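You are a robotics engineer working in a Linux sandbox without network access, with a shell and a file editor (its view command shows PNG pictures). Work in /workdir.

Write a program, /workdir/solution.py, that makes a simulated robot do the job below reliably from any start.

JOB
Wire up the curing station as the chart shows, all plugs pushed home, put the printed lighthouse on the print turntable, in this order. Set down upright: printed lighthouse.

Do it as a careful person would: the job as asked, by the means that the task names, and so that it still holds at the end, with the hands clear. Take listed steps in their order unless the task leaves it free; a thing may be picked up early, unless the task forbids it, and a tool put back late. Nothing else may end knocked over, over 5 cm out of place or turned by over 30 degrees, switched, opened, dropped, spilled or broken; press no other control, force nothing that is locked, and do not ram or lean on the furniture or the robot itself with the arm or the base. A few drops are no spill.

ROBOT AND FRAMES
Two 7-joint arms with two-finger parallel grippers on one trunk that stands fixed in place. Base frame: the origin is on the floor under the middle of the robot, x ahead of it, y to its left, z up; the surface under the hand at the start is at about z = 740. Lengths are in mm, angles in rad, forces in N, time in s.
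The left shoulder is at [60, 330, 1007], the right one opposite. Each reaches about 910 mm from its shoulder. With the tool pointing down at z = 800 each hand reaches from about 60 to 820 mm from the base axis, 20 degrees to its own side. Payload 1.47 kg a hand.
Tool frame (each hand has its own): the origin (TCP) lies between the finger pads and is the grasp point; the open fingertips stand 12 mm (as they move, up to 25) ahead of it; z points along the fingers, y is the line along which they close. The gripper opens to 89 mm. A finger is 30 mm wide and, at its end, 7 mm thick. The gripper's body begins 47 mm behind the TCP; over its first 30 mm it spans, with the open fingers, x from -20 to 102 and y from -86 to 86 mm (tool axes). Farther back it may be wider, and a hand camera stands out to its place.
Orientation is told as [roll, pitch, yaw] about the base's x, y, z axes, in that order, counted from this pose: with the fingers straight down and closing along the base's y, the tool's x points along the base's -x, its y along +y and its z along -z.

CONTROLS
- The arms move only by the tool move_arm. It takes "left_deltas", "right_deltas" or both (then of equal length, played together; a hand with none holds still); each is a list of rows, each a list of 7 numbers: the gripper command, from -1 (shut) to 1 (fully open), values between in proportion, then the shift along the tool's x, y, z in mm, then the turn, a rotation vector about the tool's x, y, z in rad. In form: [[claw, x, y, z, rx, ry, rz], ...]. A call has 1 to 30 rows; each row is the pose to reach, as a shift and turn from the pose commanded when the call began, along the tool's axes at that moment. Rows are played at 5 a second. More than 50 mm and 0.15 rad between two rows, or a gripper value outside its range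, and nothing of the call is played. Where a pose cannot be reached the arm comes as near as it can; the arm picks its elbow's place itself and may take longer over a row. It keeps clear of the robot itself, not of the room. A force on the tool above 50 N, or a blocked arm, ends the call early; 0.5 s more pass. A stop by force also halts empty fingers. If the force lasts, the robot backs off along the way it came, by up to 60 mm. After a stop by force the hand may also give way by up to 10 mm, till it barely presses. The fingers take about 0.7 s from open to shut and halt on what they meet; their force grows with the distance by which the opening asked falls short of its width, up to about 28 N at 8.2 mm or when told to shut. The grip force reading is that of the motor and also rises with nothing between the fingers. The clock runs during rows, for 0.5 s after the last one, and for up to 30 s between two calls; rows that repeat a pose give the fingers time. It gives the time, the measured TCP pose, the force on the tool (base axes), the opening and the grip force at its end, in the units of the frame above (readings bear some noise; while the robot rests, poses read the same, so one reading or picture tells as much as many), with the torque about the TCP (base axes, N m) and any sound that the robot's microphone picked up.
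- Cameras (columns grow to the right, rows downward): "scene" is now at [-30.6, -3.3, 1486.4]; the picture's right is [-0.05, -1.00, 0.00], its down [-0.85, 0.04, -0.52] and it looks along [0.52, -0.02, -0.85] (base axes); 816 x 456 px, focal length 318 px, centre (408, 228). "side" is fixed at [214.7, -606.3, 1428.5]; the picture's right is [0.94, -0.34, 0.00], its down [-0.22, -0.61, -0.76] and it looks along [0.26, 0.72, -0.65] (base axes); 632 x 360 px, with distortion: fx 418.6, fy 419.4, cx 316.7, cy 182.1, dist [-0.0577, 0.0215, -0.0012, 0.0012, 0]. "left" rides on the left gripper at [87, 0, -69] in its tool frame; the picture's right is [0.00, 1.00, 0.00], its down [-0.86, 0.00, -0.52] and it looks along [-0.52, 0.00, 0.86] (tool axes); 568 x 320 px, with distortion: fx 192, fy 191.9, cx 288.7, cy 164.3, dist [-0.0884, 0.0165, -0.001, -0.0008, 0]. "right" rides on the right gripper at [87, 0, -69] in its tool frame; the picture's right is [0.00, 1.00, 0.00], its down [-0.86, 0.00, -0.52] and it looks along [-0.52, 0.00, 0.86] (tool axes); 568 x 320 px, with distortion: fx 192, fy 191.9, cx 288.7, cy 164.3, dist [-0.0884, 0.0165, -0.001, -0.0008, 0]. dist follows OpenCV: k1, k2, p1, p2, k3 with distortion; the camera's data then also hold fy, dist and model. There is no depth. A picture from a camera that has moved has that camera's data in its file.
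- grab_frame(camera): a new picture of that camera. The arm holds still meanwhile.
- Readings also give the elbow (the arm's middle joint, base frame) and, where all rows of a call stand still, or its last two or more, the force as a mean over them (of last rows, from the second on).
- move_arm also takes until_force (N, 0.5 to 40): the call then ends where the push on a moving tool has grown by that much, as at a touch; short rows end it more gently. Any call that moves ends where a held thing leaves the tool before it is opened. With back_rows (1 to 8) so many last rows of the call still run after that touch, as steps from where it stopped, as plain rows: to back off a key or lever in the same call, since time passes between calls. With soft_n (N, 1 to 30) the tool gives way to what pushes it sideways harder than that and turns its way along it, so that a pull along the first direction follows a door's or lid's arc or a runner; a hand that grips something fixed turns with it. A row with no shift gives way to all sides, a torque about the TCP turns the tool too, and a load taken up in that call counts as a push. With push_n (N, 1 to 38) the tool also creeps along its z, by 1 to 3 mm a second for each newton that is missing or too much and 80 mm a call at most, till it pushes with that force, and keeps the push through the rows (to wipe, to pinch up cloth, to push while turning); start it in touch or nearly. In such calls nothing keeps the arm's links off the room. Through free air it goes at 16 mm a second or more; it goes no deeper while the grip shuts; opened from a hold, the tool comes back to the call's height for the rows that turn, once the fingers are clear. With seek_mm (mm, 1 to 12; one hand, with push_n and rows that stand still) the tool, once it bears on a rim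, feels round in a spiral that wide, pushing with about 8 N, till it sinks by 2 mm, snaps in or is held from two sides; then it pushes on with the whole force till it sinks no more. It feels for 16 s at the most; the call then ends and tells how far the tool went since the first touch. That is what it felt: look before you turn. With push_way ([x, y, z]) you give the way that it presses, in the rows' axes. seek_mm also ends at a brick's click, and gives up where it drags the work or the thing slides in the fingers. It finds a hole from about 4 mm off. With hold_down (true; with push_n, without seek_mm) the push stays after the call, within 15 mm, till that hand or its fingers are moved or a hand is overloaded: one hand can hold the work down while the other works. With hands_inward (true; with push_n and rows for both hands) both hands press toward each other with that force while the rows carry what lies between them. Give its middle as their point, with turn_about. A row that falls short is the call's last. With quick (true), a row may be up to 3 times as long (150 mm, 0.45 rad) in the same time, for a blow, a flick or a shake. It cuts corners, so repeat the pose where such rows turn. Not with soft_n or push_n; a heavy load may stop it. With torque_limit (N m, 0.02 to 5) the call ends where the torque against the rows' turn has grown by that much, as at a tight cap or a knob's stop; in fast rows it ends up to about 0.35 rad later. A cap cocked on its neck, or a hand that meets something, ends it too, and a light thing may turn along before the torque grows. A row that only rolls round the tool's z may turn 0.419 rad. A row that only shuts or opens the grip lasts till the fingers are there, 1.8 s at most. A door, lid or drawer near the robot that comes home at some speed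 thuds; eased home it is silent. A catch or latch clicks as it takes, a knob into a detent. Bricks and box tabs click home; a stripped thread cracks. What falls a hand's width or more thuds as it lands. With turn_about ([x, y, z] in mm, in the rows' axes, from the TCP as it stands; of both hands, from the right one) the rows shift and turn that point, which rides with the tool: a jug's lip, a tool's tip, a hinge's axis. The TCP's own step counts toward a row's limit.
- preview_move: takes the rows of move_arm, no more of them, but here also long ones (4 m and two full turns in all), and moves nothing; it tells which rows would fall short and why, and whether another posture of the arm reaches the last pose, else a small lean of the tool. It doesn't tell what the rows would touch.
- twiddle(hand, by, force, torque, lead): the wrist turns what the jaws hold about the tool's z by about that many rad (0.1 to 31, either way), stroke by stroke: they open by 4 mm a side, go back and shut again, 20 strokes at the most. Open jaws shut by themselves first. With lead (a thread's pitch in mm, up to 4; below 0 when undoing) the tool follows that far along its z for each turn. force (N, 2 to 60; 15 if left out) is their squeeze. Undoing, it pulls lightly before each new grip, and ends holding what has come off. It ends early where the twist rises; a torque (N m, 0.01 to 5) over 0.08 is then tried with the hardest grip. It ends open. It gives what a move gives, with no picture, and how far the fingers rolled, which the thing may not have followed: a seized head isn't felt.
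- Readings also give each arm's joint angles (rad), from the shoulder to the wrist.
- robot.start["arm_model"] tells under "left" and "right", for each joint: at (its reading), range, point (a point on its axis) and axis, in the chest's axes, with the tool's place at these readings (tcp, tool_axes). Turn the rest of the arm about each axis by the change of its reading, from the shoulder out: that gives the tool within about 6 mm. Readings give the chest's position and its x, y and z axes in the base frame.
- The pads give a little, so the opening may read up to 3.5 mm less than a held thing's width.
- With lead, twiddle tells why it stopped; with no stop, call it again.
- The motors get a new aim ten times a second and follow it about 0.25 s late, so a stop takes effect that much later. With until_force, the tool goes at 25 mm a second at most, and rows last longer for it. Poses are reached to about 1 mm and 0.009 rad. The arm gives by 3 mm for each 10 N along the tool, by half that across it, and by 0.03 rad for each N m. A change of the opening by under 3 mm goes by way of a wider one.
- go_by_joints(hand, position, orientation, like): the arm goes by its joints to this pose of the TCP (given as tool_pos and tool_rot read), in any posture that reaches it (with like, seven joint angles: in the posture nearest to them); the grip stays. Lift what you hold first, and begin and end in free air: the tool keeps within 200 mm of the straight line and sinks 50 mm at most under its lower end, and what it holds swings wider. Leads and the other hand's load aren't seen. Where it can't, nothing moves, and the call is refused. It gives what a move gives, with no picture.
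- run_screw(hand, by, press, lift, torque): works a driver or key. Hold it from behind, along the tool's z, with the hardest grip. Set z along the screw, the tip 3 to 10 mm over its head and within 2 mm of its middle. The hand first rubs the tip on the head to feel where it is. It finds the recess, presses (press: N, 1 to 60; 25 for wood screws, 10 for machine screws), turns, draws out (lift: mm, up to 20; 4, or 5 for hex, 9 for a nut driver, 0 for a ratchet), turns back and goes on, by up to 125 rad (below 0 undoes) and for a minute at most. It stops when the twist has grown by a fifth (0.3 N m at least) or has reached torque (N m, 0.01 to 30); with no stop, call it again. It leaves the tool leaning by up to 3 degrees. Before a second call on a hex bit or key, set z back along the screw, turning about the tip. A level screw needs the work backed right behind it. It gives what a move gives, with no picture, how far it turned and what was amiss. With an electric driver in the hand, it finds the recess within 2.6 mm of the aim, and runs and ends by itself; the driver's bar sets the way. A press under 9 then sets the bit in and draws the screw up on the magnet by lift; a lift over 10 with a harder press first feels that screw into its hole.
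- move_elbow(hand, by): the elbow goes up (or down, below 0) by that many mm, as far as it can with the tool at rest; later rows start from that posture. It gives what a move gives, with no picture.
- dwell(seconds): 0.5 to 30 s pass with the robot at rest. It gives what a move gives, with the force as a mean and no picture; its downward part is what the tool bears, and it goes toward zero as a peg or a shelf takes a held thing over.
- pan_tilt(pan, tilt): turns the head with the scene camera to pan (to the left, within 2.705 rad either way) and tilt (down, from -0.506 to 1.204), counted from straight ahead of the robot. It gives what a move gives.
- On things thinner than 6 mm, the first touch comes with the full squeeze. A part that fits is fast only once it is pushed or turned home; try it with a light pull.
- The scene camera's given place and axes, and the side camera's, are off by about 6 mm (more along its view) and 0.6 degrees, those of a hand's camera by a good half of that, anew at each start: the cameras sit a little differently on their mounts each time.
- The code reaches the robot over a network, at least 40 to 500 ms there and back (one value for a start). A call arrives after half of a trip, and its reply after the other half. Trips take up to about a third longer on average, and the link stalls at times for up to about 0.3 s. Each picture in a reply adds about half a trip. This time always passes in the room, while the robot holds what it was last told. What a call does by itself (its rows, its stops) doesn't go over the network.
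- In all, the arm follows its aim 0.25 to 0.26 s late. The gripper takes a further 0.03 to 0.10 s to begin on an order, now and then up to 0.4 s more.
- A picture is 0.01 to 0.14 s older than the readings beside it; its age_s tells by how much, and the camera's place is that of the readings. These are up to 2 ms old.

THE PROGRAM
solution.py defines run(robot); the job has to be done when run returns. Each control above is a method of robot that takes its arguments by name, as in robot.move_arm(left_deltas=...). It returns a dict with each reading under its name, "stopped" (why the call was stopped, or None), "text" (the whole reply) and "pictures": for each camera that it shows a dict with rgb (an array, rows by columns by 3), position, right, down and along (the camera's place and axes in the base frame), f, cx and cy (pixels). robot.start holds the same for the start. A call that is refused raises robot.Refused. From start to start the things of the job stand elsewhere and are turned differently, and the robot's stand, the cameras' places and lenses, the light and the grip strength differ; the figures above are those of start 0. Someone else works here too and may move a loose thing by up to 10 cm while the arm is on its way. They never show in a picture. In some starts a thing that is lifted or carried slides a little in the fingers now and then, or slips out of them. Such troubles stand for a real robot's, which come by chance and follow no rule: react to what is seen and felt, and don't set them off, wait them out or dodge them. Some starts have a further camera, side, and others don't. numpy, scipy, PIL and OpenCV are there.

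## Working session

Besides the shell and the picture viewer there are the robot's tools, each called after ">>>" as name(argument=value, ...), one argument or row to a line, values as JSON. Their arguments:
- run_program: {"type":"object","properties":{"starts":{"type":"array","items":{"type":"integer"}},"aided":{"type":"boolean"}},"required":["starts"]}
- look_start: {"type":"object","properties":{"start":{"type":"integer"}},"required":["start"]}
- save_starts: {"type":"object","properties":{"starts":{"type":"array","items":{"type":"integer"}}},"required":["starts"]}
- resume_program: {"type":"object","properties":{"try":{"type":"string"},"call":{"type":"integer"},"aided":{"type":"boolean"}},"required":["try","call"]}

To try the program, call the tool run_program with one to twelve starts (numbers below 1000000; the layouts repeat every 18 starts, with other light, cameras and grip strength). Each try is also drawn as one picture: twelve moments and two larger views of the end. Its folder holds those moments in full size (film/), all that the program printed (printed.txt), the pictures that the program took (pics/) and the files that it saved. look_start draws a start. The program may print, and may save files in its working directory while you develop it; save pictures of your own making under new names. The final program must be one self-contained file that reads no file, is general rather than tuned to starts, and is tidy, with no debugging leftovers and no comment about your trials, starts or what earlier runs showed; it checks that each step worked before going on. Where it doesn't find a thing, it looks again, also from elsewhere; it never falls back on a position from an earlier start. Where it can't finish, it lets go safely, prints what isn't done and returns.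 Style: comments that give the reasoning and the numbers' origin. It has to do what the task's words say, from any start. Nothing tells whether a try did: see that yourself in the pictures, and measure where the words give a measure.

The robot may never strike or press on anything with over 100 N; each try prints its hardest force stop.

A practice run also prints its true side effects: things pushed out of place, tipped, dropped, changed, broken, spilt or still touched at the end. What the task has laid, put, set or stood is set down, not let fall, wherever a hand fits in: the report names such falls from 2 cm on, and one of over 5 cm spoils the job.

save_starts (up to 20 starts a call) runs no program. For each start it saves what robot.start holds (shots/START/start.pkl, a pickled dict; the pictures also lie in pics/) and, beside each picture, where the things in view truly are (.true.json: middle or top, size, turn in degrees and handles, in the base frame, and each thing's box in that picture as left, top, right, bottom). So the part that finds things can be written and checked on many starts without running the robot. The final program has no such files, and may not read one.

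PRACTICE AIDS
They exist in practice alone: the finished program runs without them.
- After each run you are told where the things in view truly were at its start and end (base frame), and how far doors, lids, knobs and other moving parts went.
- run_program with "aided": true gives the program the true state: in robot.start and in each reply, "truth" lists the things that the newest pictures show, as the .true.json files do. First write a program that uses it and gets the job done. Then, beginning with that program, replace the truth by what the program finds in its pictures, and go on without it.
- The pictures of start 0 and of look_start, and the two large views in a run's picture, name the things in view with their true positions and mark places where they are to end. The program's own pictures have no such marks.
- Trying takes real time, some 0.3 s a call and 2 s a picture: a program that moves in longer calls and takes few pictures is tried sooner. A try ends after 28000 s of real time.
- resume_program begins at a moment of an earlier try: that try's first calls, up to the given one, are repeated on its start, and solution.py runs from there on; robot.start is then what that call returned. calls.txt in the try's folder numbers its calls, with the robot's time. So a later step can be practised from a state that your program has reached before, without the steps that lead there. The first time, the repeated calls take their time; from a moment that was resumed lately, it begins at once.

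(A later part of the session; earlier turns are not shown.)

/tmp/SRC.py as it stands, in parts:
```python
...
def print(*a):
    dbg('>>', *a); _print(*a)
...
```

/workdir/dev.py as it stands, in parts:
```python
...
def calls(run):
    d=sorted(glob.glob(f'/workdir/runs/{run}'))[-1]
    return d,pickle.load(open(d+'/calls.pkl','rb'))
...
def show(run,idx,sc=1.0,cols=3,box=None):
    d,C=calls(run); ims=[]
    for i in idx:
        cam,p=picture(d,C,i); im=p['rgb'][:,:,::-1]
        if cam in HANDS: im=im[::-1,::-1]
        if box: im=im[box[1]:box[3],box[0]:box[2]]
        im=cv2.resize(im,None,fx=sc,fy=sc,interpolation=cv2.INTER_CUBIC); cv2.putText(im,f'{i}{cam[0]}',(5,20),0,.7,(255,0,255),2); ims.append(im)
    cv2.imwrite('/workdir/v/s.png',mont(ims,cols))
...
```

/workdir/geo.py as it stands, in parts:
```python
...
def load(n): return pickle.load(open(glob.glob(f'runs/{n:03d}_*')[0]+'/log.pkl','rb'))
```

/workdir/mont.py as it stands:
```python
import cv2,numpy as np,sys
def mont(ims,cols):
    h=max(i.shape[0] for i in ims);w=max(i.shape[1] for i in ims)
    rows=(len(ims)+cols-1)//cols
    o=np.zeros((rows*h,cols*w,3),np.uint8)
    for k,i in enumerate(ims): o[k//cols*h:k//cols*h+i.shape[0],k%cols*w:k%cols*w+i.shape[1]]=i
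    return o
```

View /workdir/runs/020_start301/film.png

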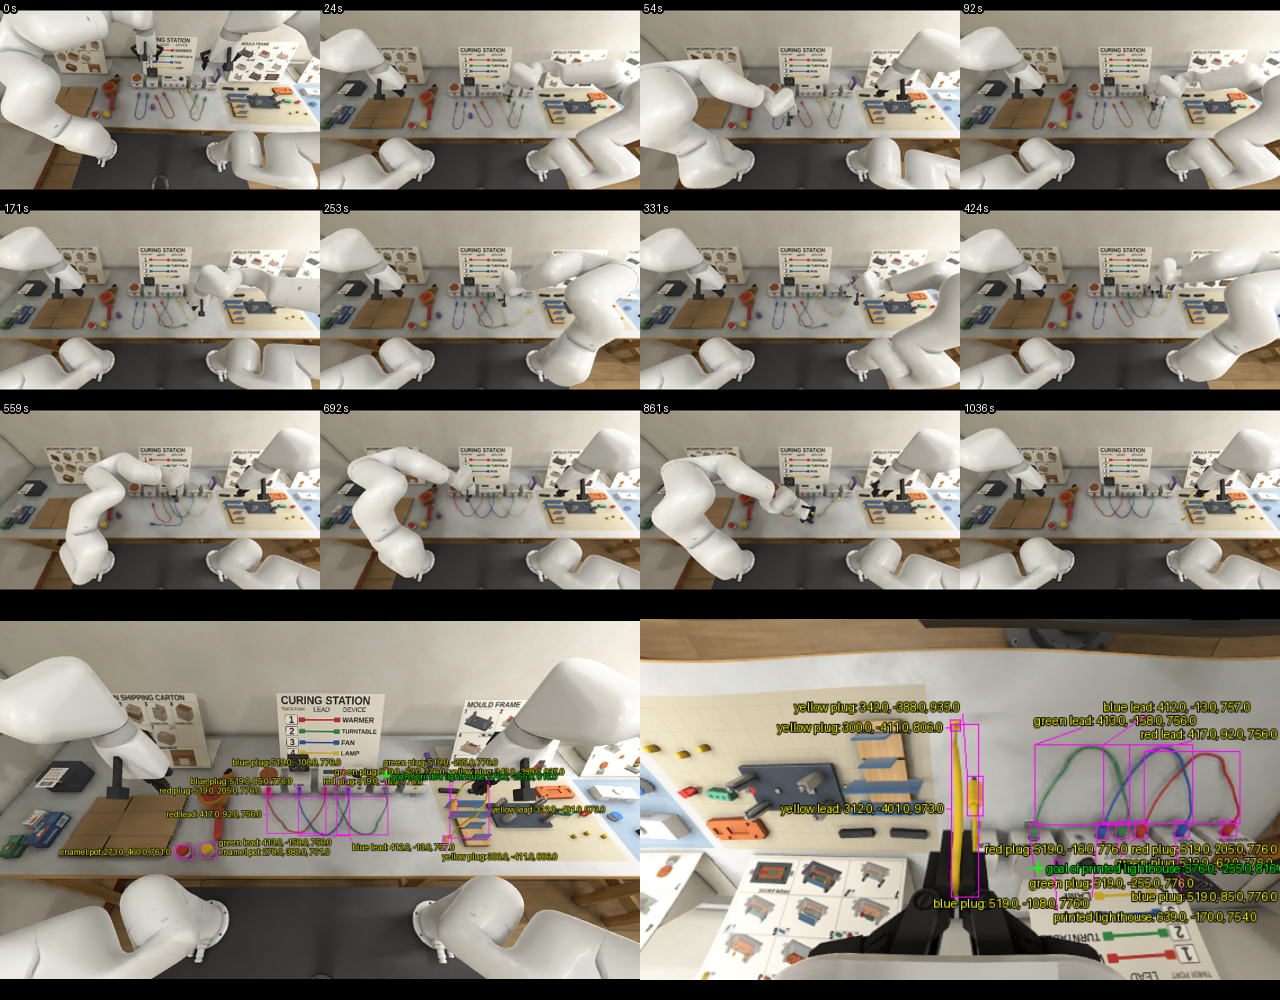

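```bash
cd /workdir; awk '/#381 /,/#478 /' runs/020_start301/dbg.txt | grep -v preview | cut -c1-260 | sed 's/\.0\b//g' | cut -c1-215; python3 -c "
from dev import *
show('020_start301',[391,399,403,426,434,451,455,457,472,476],0.75,3)"
```

```text
     #381 PIC left
   tower [((-178.8 382.6 0 y0 r90), 0.89)]
     #382 t764 r to (-203.4 -315.4 310 y-0 r-0) -> (-204.1 -316.5 309.8 y-0 r-0) F [-0.3, -0.9, -0.3] gap 0.1   
     #383 t765 r to (-204.1 -316.5 300 y-0 r-0) -> (-205 -317.5 300 y-0 r-0) F [0.2, -0.1, 1.2] gap 0.1   
     #384 t766 r to (-203.4 -315.4 310 y-0 r-0) -> (-203.2 -314.8 309.9 y0 r0) F [0.4, -0.2, 1.3] gap 0.1   
   POSTURE right [0.164, 0.26, 0.82, 1.653, -0.199, 1.314, -2.124] None
HAUL right (-178.8 382.6 45 y0 r7) (42.5 -170 121 y0 r7)
     #387 t771 r to (-178.8 382.6 140 y0 r7) -> (-181.3 382.8 139.1 y-0 r7) F [0.7, -0.7, 0.5] gap 47.8   
     #388 t773 r to (-178.8 382.6 100 y0 r7) -> (-174.4 382.4 101.7 y-0 r7) F [0.5, -0.1, -1.1] gap 47.8 {'until_force': 3}  
     #389 PIC right
   tower (-179.1 383.2 0 y0 r90) 0.9
     #390 t777 r to (-179.1 383.2 45 y0 r7) -> (-179.8 381.7 44.6 y0 r7) F [1.2, -1, 0.1] gap 47.8 {'until_force': 3}  
     #391 PIC right
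   tower (-179.9 383.2 0 y0 r90) 0.91
     #392 t779 r to (-179.9 383.2 45 y0 r7) -> (-180.7 383.7 44.3 y-0 r7) F [0.1, -0.9, -0.3] gap 47.8 {'until_force': 3}  
     #393 t780 r to (-180.7 383.7 44.3 y-0 r7) -> (-180.7 383.7 44.4 y-0 r7) F [-1.2, 0.1, 0.9] gap 25.9   
     #394 t787 r to (-153 -116.4 78.7 y-0 r7) -> (-152.3 -115.5 77.5 y-0 r7) F [-0.1, -0.3, -0.4] gap 15.6   
     #395 t791 r to (42.5 -170 141 y0 r7) -> (37.7 -167.8 142 y-0 r7) F [-0.5, -0.6, -0.2] gap 0.2  stopped in row 17 (right hand): the held thing left the tool; the commanded 
     #396 t792 r to (37.7 -167.8 142 y-0 r7) -> (37.4 -167.6 141.9 y-0 r7) F [-0.5, -0.1, 0.2] gap 47.1   
     #397 t794 r to (37.4 -167.6 196.9 y-0 r7) -> (36.4 -167.9 197 y-0 r7) F [-0.1, 0, -0.3] gap 47.5   
>> Trying anew: stopped in row 17 (right hand): the held thing left the tool; the commanded pose is now the measured one.
     #398 t796 l to (-230 380 185 y0 r0) -> (-229.6 380.5 187.1 y0 r0) F [-0.2, 0.1, -0.1] gap 0   
     #399 PIC left
   tower [((-66.7 -30 0 y0 r90), 0.34), ((-62.9 -95 16.4 y19 r-4), 0.75), ((-19 -74.4 15.6 y-144 r-4), 0.79), ((-59.4 -100.3 16.1 y40 r-4), 0.74), ((-67.7 -30.2 0 y0 r90), 0.33), ((-35.9 -87.2 16.5 y116 r-4), 0.49),
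HAUL right (-63 -93.6 29.4 y-169 r-46) (-242.4 27.1 53.1 y50 r34)
     #401 t805 r to (-63 -93.6 140 y-169 r-46) -> (-60.7 -95.3 139.8 y-169 r-46) F [0.9, -0.1, -0.5] gap 47.7   
     #402 t808 r to (-63 -93.6 84.4 y-169 r-46) -> (-63.6 -94 84.1 y-169 r-45) F [-0.6, 0.2, 0.4] gap 47.7 {'until_force': 3}  
     #403 PIC right
   tower (-13.6 -87.4 17.5 y-168 r-3) 0.86
     #404 t812 r to (-60.8 -97.1 29.6 y-168 r-46) -> (-61.5 -97.5 39.5 y-168 r-46) F [-1.8, 0.3, 1.6] gap 47.7 {'until_force': 3} stopped in row 12 (right hand): the force on the tool changed by as much as 
     #405 t813 r to (-61.5 -97.5 39.5 y-168 r-46) -> (-61.7 -97.6 39.6 y-168 r-46) F [-0.2, 0.6, 1.3] gap 47.7   
     #406 t815 r to (-61.7 -97.6 94.6 y-168 r-46) -> (-61.8 -95.9 94.4 y-168 r-46) F [-0.3, -0.1, -0.5] gap 47.7   
>> Trying anew: the hand met something beside the lighthouse.
     #407 t822 l to (-230 380 185 y0 r0) -> (-229.5 378.9 183.3 y0 r0) F [-0.7, -0.3, -0.6] gap 0   
     #408 t823 l to (-230 380 185 y0 r0) -> (-229.5 379 183.3 y0 r0) F [-0.2, -0.7, 0.2] gap 0   
     #409 PIC left
   tower [((-43.3 -110.4 0 y0 r90), 0.16), ((-17.1 -76.4 17.4 y-146 r-4), 0.75), ((-13.8 -90 16.8 y-170 r-4), 0.87), ((-59.6 -95.8 14.8 y-2 r-3), 0.71), ((-58 -84 -0 y0 r90), 0.08), ((-60 -106.4 15.6 y35 r-0), 0.62)
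HAUL right (-56.5 -97.2 30.3 y10 r29) (-236.4 24.3 48.8 y-74 r-52)
     #411 t827 r to (-56.5 -97.2 140 y10 r29) -> (-53.8 -101.1 143.9 y9 r29) F [-0.1, 0.3, -0.9] gap 47.7   
     #412 t830 r to (-56.5 -97.2 85.3 y10 r29) -> (-58 -92.5 83.1 y9 r29) F [0.3, -0.2, -0.3] gap 47.7 {'until_force': 3}  
     #413 PIC right
   tower (-14.8 -89.8 16.7 y-171 r-4) 0.89
     #414 t833 r to (-57.6 -96.5 30.2 y9 r29) -> (-56.7 -96 44.1 y9 r29) F [0.2, 0.8, -0.2] gap 47.7 {'until_force': 3} stopped in row 11 (right hand): the force on the tool changed by as much as 
     #415 t834 r to (-56.7 -96 44.1 y9 r29) -> (-56.6 -95.6 44.2 y9 r29) F [0.4, 0.9, 0.2] gap 47.7   
     #416 t836 r to (-56.6 -95.6 99.2 y9 r29) -> (-57.3 -95.7 100.2 y9 r29) F [-0.3, 0, 0.5] gap 47.7   
>> Trying anew: the hand met something beside the lighthouse.
     #417 t838 l to (-230 380 185 y0 r0) -> (-228 378.9 184.8 y0 r0) F [-0.2, 0.1, -0.2] gap 0   
     #418 PIC left
   tower [((-69.1 -28.4 0 y0 r90), 0.3), ((-60 -93.9 16.1 y3 r-4), 0.77), ((-57.5 -101.9 16 y42 r-4), 0.72), ((-19.4 -73 15.7 y-135 r-4), 0.78), ((-69.2 -28.5 0 y0 r90), 0.3), ((-57.2 -99.5 16.5 y34 r-0), 0.72), ((-
HAUL left (-57.3 -95.1 30.3 y10 r29) (-236.6 35.1 48.5 y74 r-52)
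     #422 t844 l to (-57.3 -95.1 140 y10 r29) -> (-60.3 -92.6 141.5 y10 r29) F [-0.5, 0.3, -0.4] gap 47.6   
     #423 t847 l to (-57.3 -95.1 85.3 y10 r29) -> (-56.4 -95.6 83.3 y10 r29) F [0.5, 0.8, 0.6] gap 47.6 {'until_force': 3}  
     #424 PIC left
   tower (-15.3 -90.4 17.5 y-172 r-3) 0.89
     #425 t851 l to (-58.3 -96.5 30.3 y8 r29) -> (-59.3 -97.4 30.7 y8 r29) F [0, 0.4, 0.4] gap 47.6 {'until_force': 3}  
     #426 PIC left
   tower (-17.5 -90 17.4 y-172 r-3) 0.86
     #427 t852 l to (-60.4 -96.2 30.1 y8 r29) -> (-60.1 -96.7 31.1 y8 r29) F [-0.3, -0.1, 0.4] gap 47.6 {'until_force': 3}  
     #428 t854 l to (-60.1 -96.7 31.1 y8 r29) -> (-60.4 -95.6 30.8 y8 r29) F [-1.8, 3.3, 1.5] gap 27   
     #429 t860 l to (-227.9 22 71.4 y68 r-44) -> (-227.8 21 71.7 y68 r-43) F [0.6, -0.5, -0.4] gap 27   {'heard': 'pop, pop'}
     #430 t862 l to (-236.6 35.1 70.5 y74 r-52) -> (-234.8 33.6 70.7 y74 r-52) F [1.3, 0.6, -1.2] gap 27   
     #431 t864 l to (-234.8 33.6 24.7 y74 r-52) -> (-234.5 34.6 55.8 y74 r-52) F [1.4, -0.2, 0.9] gap 27 {'until_force': 2.5} stopped in row 9 (left hand): the force on the tool changed by as much as w 
     #432 t865 l to (-234.5 34.6 55.8 y74 r-52) -> (-235.5 34.6 55.7 y74 r-52) F [-0.2, -0.2, 0.5] gap 48.3   
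     #433 t867 l to (-235.5 34.6 110.7 y74 r-52) -> (-235 34.3 111.1 y74 r-52) F [0.4, 0.1, 0.3] gap 48.3   
     #434 PIC left
   tower set (-238.8 12 0 y0 r90) 0.9
>> Trying anew: the lighthouse does not stand where it was set down.
     #435 t869 l to (-235 34.3 140 y74 r-52) -> (-236 33.9 140.7 y74 r-52) F [0.4, -0.3, 0.2] gap 48.3   
     #436 t873 l to (-175 40 185 y0 r0) -> (-172.9 40.8 183 y0 r-0) F [0.5, 0.6, 0.3] gap 0   
     #437 PIC left
   tower [((-238.3 12.3 0 y0 r90), 0.93)]
     #438 t876 r to (-203.4 -315.4 310 y-0 r-0) -> (-203.6 -314.7 309.8 y0 r0) F [0.5, -0.2, 0.1] gap 47.7   
     #439 t878 r to (-203.6 -314.7 300 y0 r0) -> (-203.5 -315.5 300.5 y-0 r0) F [0, 0.6, -0.5] gap 47.7   
     #440 t879 r to (-203.4 -315.4 310 y-0 r-0) -> (-203 -315.5 310.9 y0 r-0) F [-0.1, 0.3, 0.4] gap 47.7   
   POSTURE right [0.161, 0.26, 0.82, 1.655, -0.194, 1.314, -2.128] None
HAUL right (-238.3 12.3 45 y48 r17) (42.5 -170 121 y8 r17)
     #443 t886 r to (-238.3 12.3 140 y48 r17) -> (-239.1 12.9 141.5 y48 r17) F [0.2, -0.6, -0.6] gap 47.3   
     #444 t888 r to (-238.3 12.3 100 y48 r17) -> (-238.4 12.2 97.7 y48 r17) F [0.1, -0.6, -0.7] gap 47.5 {'until_force': 3}  
     #445 PIC right
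   tower (-238.8 13 0 y0 r90) 0.91
     #446 t892 r to (-238.8 13 45 y48 r17) -> (-237.6 12.3 45.7 y48 r17) F [-0.2, -0.8, 0.6] gap 47.5 {'until_force': 3}  
     #447 PIC right
   tower (-239 12.5 0 y0 r90) 0.91
     #448 t893 r to (-239 12.5 45 y48 r17) -> (-238.4 13.5 44.4 y48 r17) F [0.6, -0.1, -0.6] gap 47.5 {'until_force': 3}  
     #449 t894 r to (-238.4 13.5 44.4 y48 r17) -> (-238.2 13.3 44.6 y48 r17) F [-0.3, 0.8, 0.8] gap 26.4   
     #450 t902 r to (42.5 -170 141 y8 r17) -> (41.3 -171.5 141.2 y8 r17) F [-0.1, 0.6, -0.2] gap 26.4   
     #451 PIC right
   tower in hand (-0.3 -0 -0 y-0 r0) 0.9
     #452 t905 r to (41.3 -171.5 82 y8 r17) -> (41.7 -169.7 120.7 y8 r17) F [-0.2, 0.1, 0.7] gap 26.4 {'until_force': 2.5} stopped in row 12 (right hand): the force on the tool changed by as much as 
     #453 t906 r to (41.7 -169.7 120.7 y8 r17) -> (42.5 -169.3 120.5 y8 r17) F [-0.3, 1.1, -0.2] gap 48   
     #454 t908 r to (42.5 -169.3 175.5 y8 r17) -> (42.7 -169 176 y8 r17) F [-0.1, 0, -0.3] gap 48   
     #455 PIC right
   tower set (33.1 -159.1 76 y0 r90) 0.85
>> Trying anew: the lighthouse does not stand where it was set down.
     #456 t910 r to (-60 -100 185 y0 r0) -> (-60.3 -100.3 182.4 y0 r0) F [-0.5, 0.2, 0.6] gap 0.3   
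     #457 PIC right
   tower [((29.4 -148 76 y0 r90), 0.88)]
     #458 t913 r to (-203.4 -315.4 310 y-0 r-0) -> (-207.7 -318 310.1 y0 r0) F [0, 0.8, 0.7] gap 0.3   
     #459 t914 r to (-207.7 -318 300 y0 r0) -> (-207.7 -317 300.3 y0 r0) F [-0.4, -0.5, -0.2] gap 0.3   
     #460 t915 r to (-203.4 -315.4 310 y-0 r-0) -> (-202.5 -315.5 311.4 y0 r0) F [0.3, -1.2, -0.1] gap 0.3   
   POSTURE right [0.162, 0.258, 0.819, 1.655, -0.19, 1.311, -2.129] None
HAUL right (29.4 -148 121 y-40 r7) (42.5 -170 121 y0 r7)
     #463 t920 r to (29.4 -148 176 y-40 r7) -> (31.2 -150.8 178.5 y-40 r7) F [0.6, 0, -1.5] gap 48.3   
     #464 t922 r to (29.4 -148 176 y-40 r7) -> (29.4 -146.6 176.6 y-40 r7) F [0.2, 0.6, 0.6] gap 48.3 {'until_force': 3}  
     #465 PIC right
   tower (30.2 -148 76 y0 r90) 0.83
     #466 t925 r to (30.2 -148 121 y-40 r7) -> (29.6 -146.6 118.1 y-40 r7) F [-0.2, 0.8, -0.4] gap 48.3 {'until_force': 3}  
     #467 PIC right
   tower (29.3 -147.2 76 y0 r90) 0.86
     #468 t927 r to (29.3 -147.2 121 y-40 r7) -> (28.8 -147.1 121.3 y-40 r7) F [0.6, -0.2, -0.2] gap 48.3 {'until_force': 3}  
     #469 t928 r to (28.8 -147.1 121.3 y-40 r7) -> (28.6 -146.3 121.2 y-40 r7) F [0.8, -0.1, 0.2] gap 26.5   
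     #470 t935 r to (-8.7 -170 141 y0 r7) -> (-6.5 -171 141.7 y-0 r7) F [-1, -0.1, -0.8] gap 26.5   
     #471 t936 r to (42.5 -170 141 y0 r7) -> (45.7 -172.1 143 y0 r7) F [-0.4, -0.9, 0.4] gap 26.5   
     #472 PIC right
   tower in hand (-1.7 0 -0 y0 r0) 0.88
     #473 t939 r to (45.7 -172.1 83.9 y0 r7) -> (44.2 -171 135.4 y-0 r7) F [-0.2, -0.4, 0.6] gap 26.5 {'until_force': 2.5} stopped in row 6 (right hand): the force on the tool changed by as much as  
     #474 t940 r to (44.2 -171 135.4 y-0 r7) -> (43 -170 135.6 y-0 r7) F [-0.1, 0.1, -0.6] gap 48.3   
     #475 t941 r to (43 -170 190.6 y-0 r7) -> (44.5 -172.2 190.5 y-0 r7) F [1.4, 0.2, -0.4] gap 48.3   
     #476 PIC right
   tower set (91 -170.8 76 y0 r90) 0.12
>> Trying anew: the lighthouse does not stand where it was set down.
     #477 t944 r to (-60 -100 185 y0 r0) -> (-59.7 -99.5 183.6 y-0 r-0) F [-0.7, -0.3, 0.7] gap 2.5   
     #478 PIC right
```

View /workdir/v/s.png

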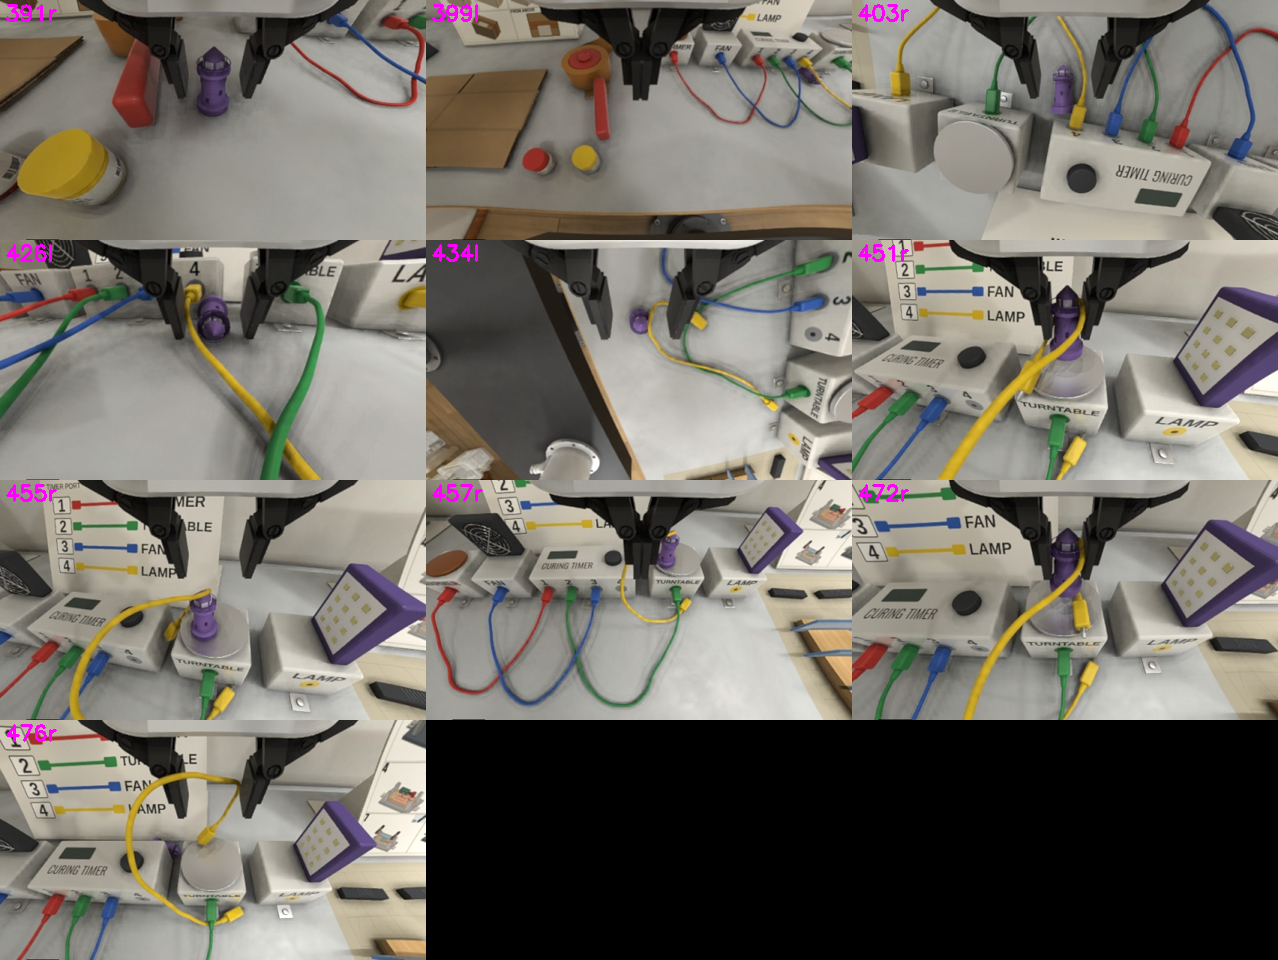

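```bash
cd /workdir; python3 - <<'E'
import pickle
L=pickle.load(open('/workdir/runs/020_start301/calls.pkl','rb'))
for i in (393,394,395,396,473,474,475):
    n,kw,r=L[i]; print(i,len(kw['right_deltas']),{k:v for k,v in r.items() if k in('clock','right_finger_gap','right_grip_force','right_wrist_force','right_wrist_torque','heard','stopped')})
E
grep -n '^39[2-6]\|^ *39[2-6]' runs/020_start301/calls.txt | cut -c1-150; head -3 runs/020_start301/calls.txt | cut -c1-200; cat e1.py | head -40; grep -h 'left the tool' runs/0*/dbg.txt | wc -l;  grep -l 'left the tool' runs/0*/dbg.txt
```

```text
393 1 {'stopped': None, 'clock': 779.8, 'right_wrist_force': [-1.2, 0.1, 0.9], 'right_wrist_torque': [0.0, 0.01, 0.01], 'right_finger_gap': 25.9, 'right_grip_force': 27.6}
394 30 {'stopped': None, 'clock': 786.6, 'right_wrist_force': [-0.1, -0.3, -0.4], 'right_wrist_torque': [0.02, -0.02, -0.02], 'right_finger_gap': 15.6, 'right_grip_force': 27.6}
395 17 {'stopped': 'stopped in row 17 (right hand): the held thing left the tool; the commanded pose is now the measured one', 'clock': 790.7, 'right_wrist_force': [-0.5, -0.6, -0.2], 'right_wrist_torque': [-0.01, 0.02, 0.01], 'right_finger_gap': 0.2, 'right_grip_force': 23.1}
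396 1 {'stopped': None, 'clock': 791.9, 'right_wrist_force': [-0.5, -0.1, 0.2], 'right_wrist_torque': [0.01, 0.01, -0.04], 'right_finger_gap': 47.1, 'right_grip_force': 0.1}
473 30 {'stopped': "stopped in row 6 (right hand): the force on the tool changed by as much as was asked; the commanded pose now lies on the row's line, as far along as the tool got", 'clock': 938.6, 'right_wrist_force': [-0.2, -0.4, 0.6], 'right_wrist_torque': [0.03, 0.04, 0.02], 'right_finger_gap': 26.5, 'right_grip_force': 28.0}
474 1 {'stopped': None, 'clock': 939.6, 'right_wrist_force': [-0.1, 0.1, -0.6], 'right_wrist_torque': [0.01, 0.01, 0.05], 'right_finger_gap': 48.3, 'right_grip_force': 0.0}
475 5 {'stopped': None, 'clock': 941.3, 'right_wrist_force': [1.4, 0.2, -0.4], 'right_wrist_torque': [0.01, 0.01, -0.05], 'right_finger_gap': 48.3, 'right_grip_force': 0.1}
392:392 778.6 s move_arm
393:393 779.8 s move_arm
394:394 786.6 s move_arm
395:395 790.7 s move_arm
396:396 791.9 s move_arm
1 2.4 s move_arm
2 3.6 s pan_tilt
3 3.8 s grab_frame
# experiment: lay the lighthouse down on purpose with several headings, then run the recovery and the turntable haul
def run(robot):
    arms = Arms(robot)
    get_bearings(arms)
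    L = Lighthouse(arms)
    rng = np.random.default_rng(int(abs(robot.start['left_tool_pos'][0]) * 10))
    L.MIDDLE = (-250.0, 30.0)
    for n in range(3):
        try:
            tower, view = L.find()
            if stands(tower):
                hand = min(HANDS, key=lambda h: arms.stretch(h, tower.place))
                back = rng.random() < 0.5
                lean, after = ((0.5, -0.9), (-0.7, 0.55))[int(back)]
                grip = grip_frame(tower.outer([41, 0, 0]) + 6 * UP, SIDE[hand] * (1.3 if back else 0.0), lean)
                L.pick(hand, tower, grip)
                spot = L.bare_spot(view, -235.0, rng.uniform(100, 330))
                end = grip_frame(spot + 31 * UP, SIDE[hand] * rng.uniform(-0.5, 2.3), after)
                arms.move(hand, *L.way(arms.grip(hand), end), step=18.0)
                L.let_go(hand)
                dbg('LAID', end)
                tower, view = L.find()
            goal = L.bare_spot(view, *L.MIDDLE)
            haul = L.plan(tower, goal, HANDS)
            print('lying', tower, 'haul', haul and haul.hand, haul and haul.grip)
            if haul: L.carry(tower, goal, haul); print('stood')
        except Trouble as t:
            print('exp', t)
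    L.bring(True)
    print('on turntable')
    arms.move_both({hand: arms.rise(hand) + [arms.parked(hand)] for hand in HANDS})
10
runs/017_start118/dbg.txt
runs/018_start120/dbg.txt
runs/018_start123/dbg.txt
runs/018_start124/dbg.txt
runs/020_start301/dbg.txt
```

```bash
cd /workdir; cp solution.py /tmp/sol_020.py; cat > solution.py <<'E'
import numpy as np
def run(robot):
    for cam in ('right','scene'):
        r = robot.grab_frame(camera=cam)
        print(robot.start['right_tool_pos'], robot.start['right_finger_gap'], [(t['centre'], t.get('tilt'), t.get('yaw')) for t in r['truth'] if 'lighthouse' in t['name']])
E
```

```text
(no output)
```

>>> resume_program(
  try="020_start301",
  call=394,
  aided=true,
)

```text
start 301: the program ran to its end; ended at 797 s after 2 calls; force stops 1, the hardest at 50 N; side effects: cure print is still touched; picture: runs/021_start301/film.png
truly, at the start (base frame, mm): red lead middle [352.0, -30.0, 743.0]; red plug middle [444.0, 48.0, 747.0], turned -65.0 degrees; red plug middle [471.0, -11.0, 747.0], turned -65.0 degrees; green lead middle [344.0, -249.0, 744.0]; green plug middle [464.0, -264.0, 747.0], turned -113.0 degrees; green plug middle [438.0, -325.0, 747.0], turned -113.0 degrees; blue lead middle [343.0, 157.0, 743.0]; blue plug middle [460.0, 185.0, 747.0], turned -92.0 degrees; blue plug middle [457.0, 119.0, 747.0], turned -92.0 degrees; yellow lead middle [393.0, -211.0, 743.0]; yellow plug middle [496.0, -147.0, 747.0], turned -76.0 degrees; yellow plug middle [513.0, -211.0, 747.0], turned -76.0 degrees; printed lighthouse middle [349.0, 69.0, 770.0], turned -111.0 degrees; print turntable top [576.0, -255.0, 816.0], turned -90.0 degrees; wiring chart middle [762.0, -37.0, 873.0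], turned -91.0 degrees; red tape gun middle [462.0, 399.0, 769.0], turned 10.0 degrees
truly, at the end (base frame, mm): red lead middle [386.0, 116.0, 744.0]; red plug middle [510.0, 201.0, 752.0], turned -76.0 degrees; red plug middle [474.0, 1.0, 747.0], turned -118.0 degrees; green lead middle [358.0, -43.0, 750.0]; green plug middle [519.0, -62.0, 776.0], turned -90.0 degrees; green plug middle [283.0, -177.0, 747.0], turned 173.0 degrees; blue lead middle [353.0, -95.0, 751.0]; blue plug middle [299.0, 56.0, 747.0], turned 0.0 degrees; blue plug middle [519.0, -108.0, 776.0], turned -90.0 degrees; yellow lead middle [417.0, -263.0, 757.0]; yellow plug middle [519.0, -154.0, 776.0], turned -89.0 degrees; yellow plug middle [519.0, -375.0, 776.0], turned -90.0 degrees; printed lighthouse middle [381.0, -200.0, 803.0], turned -116.0 degrees; print turntable top [576.0, -255.0, 816.0], turned -90.0 degrees; enamel pot middle [278.0, 380.0, 761.0], turned -90.0 degrees; enamel pot middle [273.0, 460.0, 761.0], turned -90.0 degrees
[380.7, -199.7, 817.1] 26.4 [([381.0, -200.0, 803.0], 0, -116.0)]
[380.7, -199.7, 817.1] 26.4 [([381.0, -200.0, 803.0], 0, -116.0)]
```

```bash
cd /workdir; cp /tmp/sol_020.py solution.py; for r in 017_start118 018_start120 018_start123 018_start124; do echo == $r; grep -B4 -m1 'left the tool' runs/$r/dbg.txt | sed 's/\.0\b//g' | cut -c1-230; done; python3 - <<'E'
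# gap changes during any carry
import pickle,glob,numpy as np
for d in sorted(glob.glob('/workdir/runs/0[12]*')):
    try: L=pickle.load(open(d+'/calls.pkl','rb'))
    except Exception: continue
    for h in ('left','right'):
        prev=None;nt=0
        for i,(n,kw,r) in enumerate(L):
            if n!='move_arm' or h+'_deltas' not in kw: continue
            shut=kw[h+'_deltas'][0][0]==-1; g=r[h+'_finger_gap']
            if shut and prev is not None and prev>11 and abs(g-prev)>1.0: print(d[-12:],h,i,prev,g,str(r['stopped'])[:70])
            prev=g if shut else None
E
```

```text
== 017_start118
   before closing (-15.5 -68.4 35.6 y1 r2) 0.83 miss (-0.1 0.8 0 y2 r0)
     #360 t842 r to (-29.5 -69.4 58.2 y-1 r22) -> (-29.9 -68.6 58.4 y-1 r22) F [-0.5, 0.8, -0.5] gap 14   
     #361 t843 r to (-29.9 -68.6 58.4 y-1 r22) -> (-29.9 -68.6 58.4 y-1 r22) F [0.2, 3.2, 0.2] gap 14   
     #362 t844 r to (-29.9 -68.6 82.4 y-1 r22) -> (-30.2 -69.9 70.8 y-1 r21) F [10.8, 6.8, -18.6] gap 14.4   
     #363 t846 r to (-65.7 -290 59.1 y0 r20) -> (-33.5 -70.3 99.4 y-1 r22) F [-1.2, 0.4, 0.3] gap 0 {'until_force': 4} stopped in row 1 (right hand): the held thing left the tool; the commanded  
== 018_start120
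   tower (-135.5 136 15.4 y96 r-4) 0.87
      TRUE p(-138.5 164.5 13.9 y-177 r-4)
     #76 t154 l to (-140.8 183.9 31.1 y96 r-46) -> (-140.4 184.6 31.3 y97 r-46) F [0.9, -0.4, 0.5] gap 48 {'until_force': 3}  
     #77 t156 l to (-140.4 184.6 31.3 y97 r-46) -> (-140.6 184.5 31.4 y97 r-46) F [0.8, 0.1, -0.3] gap 26.6   
     #78 t158 l to (-222.4 29.4 75.9 y-28 r34) -> (-154.1 157.8 69.6 y76 r-33) F [-1, -2.1, -0.3] gap 0.3  stopped in row 8 (left hand): the held thing left the tool; the commanded p 
== 018_start123
     #212 t328 r to (-175 -220 185 y0 r0) -> (-175 -220.9 184.8 y-0 r0) F [-0.7, -0.1, 0.8] gap 0.1   
     #213 PIC right
   tower [((42.6 -170.2 76 y0 r90), 0)]
      TRUE p(-198.9 334.5 142.2 y-98 r83)
     #214 t330 l to (-175 280 185 y0 r0) -> (-203.6 330.8 305.9 y-0 r-0) F [-0.3, -2.2, 1.6] gap 0  stopped in row 2 (left hand): the held thing left the tool; the commanded p {'heard': 'thud'}
== 018_start124
   tower (-269.5 337.2 15.7 y-27 r-4) 0.85
      TRUE p(-244.8 323 14.9 y-121 r-4)
     #44 t74 l to (-226.6 315.1 30.9 y-27 r-46) -> (-227.9 314.9 32 y-27 r-46) F [-0.2, -0.2, 0.5] gap 47.4 {'until_force': 3}  
     #45 t75 l to (-227.9 314.9 32 y-27 r-46) -> (-226.9 315 32.3 y-27 r-46) F [0.5, -0.3, 0.6] gap 26.3   
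     #46 t78 l to (-243.2 38.5 75.8 y-41 r34) -> (-236.2 187.7 70 y-34 r-9) F [-0.4, -0.5, 0.1] gap 0.1  stopped in row 11 (left hand): the held thing left the tool; the commanded  
017_start118 right 363 14.4 0.0 stopped in row 1 (right hand): the held thing left the tool; the comma
018_start120 left 78 26.6 0.3 stopped in row 8 (left hand): the held thing left the tool; the comman
018_start123 left 214 25.7 0.0 stopped in row 2 (left hand): the held thing left the tool; the comman
018_start124 left 46 26.3 0.1 stopped in row 11 (left hand): the held thing left the tool; the comma
020_start301 left 36 26.5 21.4 None
020_start301 right 394 25.9 15.6 None
020_start301 right 395 15.6 0.2 stopped in row 17 (right hand): the held thing left the tool; the comm
```

```bash
cd /workdir; awk '/#32 /,/#42 /' runs/020_start301/dbg.txt | grep -v preview | sed 's/\.0\b//g' | cut -c1-215;  for r in runs/020*; do echo $r $(grep 'in hand' $r/dbg.txt | grep -v tower| sed 's/.*slip (\([-0-9.]*\) .*/\1/') / $(grep '   home' $r/dbg.txt | awk '{print $4}'); done; python3 -c "
from dev import *
show('020_start301',[33,40],1.1,2)"
```

```text
     #32 t52 l to (-183.3 153.3 45 y0 r7) -> (-183.2 153.6 44.3 y0 r6) F [-0.3, 0.3, 0.5] gap 47.7 {'until_force': 3}  
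     #33 PIC left
   tower (-183.7 153.7 0 y0 r90) 0.88
     #34 t53 l to (-183.7 153.7 45 y0 r7) -> (-184.2 154.3 44.9 y0 r7) F [0.4, -0.9, -0.4] gap 47.7 {'until_force': 3}  
     #35 t54 l to (-184.2 154.3 44.9 y0 r7) -> (-184 154.1 45.1 y0 r7) F [0.7, -0.1, 0.8] gap 26.5   
     #36 t58 l to (-184 384 67 y0 r7) -> (-184.1 383.3 70 y0 r7) F [0.5, -0.2, 6.7] gap 21.4   
     #37 t59 l to (-184.1 383.3 24.7 y0 r7) -> (-185 383.6 69.9 y0 r7) F [-1.2, 0.3, 0.6] gap 21.4 {'until_force': 2.5} stopped in row 2 (left hand): the force on the tool changed by as much as w 
     #38 t60 l to (-185 383.6 69.9 y0 r7) -> (-185.9 383.5 69.9 y0 r7) F [-0.1, 0, 0.8] gap 47.9   
     #39 t62 l to (-185.9 383.5 124.9 y0 r7) -> (-186.3 383.2 125.3 y0 r7) F [-1.2, 0.4, 0] gap 47.9   
     #40 PIC left
   tower set (-179.3 382.3 -0 y0 r90) 0.89
     #41 t64 r to (-200 -120 175 y0 r0) -> (-197.7 -118.5 173.8 y-0 r0) F [0.6, 0.3, -0.3] gap 0   
     #42 t66 l to (-186.3 383.1 140 y0 r7) -> (-186.2 382.1 140.1 y0 r7) F [0.4, 0.4, 0.1] gap 47.9   
runs/020_start300 -0.2 0.8 0.3 -0.6 0.9 -0.3 0.6 0.9 / 0.4 0.3 0.5 0.2 0.5 -0.1 0.2 0.3
runs/020_start301 -1.7 0.9 -0.6 -1.2 1.4 -0.2 -1.6 1.9 / 1.7 1.1 2.4 2.7 0.9 1.7 3.0 0.4
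runs/020_start302 /
runs/020_start303 0.0 -0.7 -0.4 -1.2 0.4 0.1 0.8 0.8 / -0.1 0.2 -0.0 0.2 -1.2 0.5 -0.8 -1.0
runs/020_start304 0.3 1.0 2.6 -1.4 -0.4 -0.3 0.8 0.1 / 0.6 -0.2 -0.9 0.4 0.8 0.7 0.9 1.8
runs/020_start305 -0.0 -0.1 0.2 0.8 0.7 -0.2 0.9 -0.9 / 0.9 0.7 0.8 1.4 1.1 1.1 2.0 0.6
runs/020_start306 -0.3 -0.4 0.0 0.5 0.5 0.5 0.7 1.0 / 1.3 1.4 0.9 -0.1 1.4 0.3 0.9 0.6
runs/020_start307 1.2 0.9 0.8 -0.2 -0.1 1.2 0.6 0.2 / 0.2 -0.3 0.4 0.6 1.1 1.5 0.5 0.7
runs/020_start308 0.7 1.4 2.0 1.2 0.4 0.6 1.8 -0.0 / 0.5 -0.1 -0.3 1.0 1.0 0.0 0.9 0.7
runs/020_start309 -0.0 0.7 0.5 2.2 0.3 -0.3 1.4 1.0 / 1.2 -0.1 0.8 0.7 0.6 1.4 -0.1 0.7
runs/020_start310 /
runs/020_start311 -0.0 0.9 1.4 1.4 1.0 0.4 0.1 0.4 / 1.6 0.7 -0.1 0.4 1.3 0.7 0.5 0.4
```

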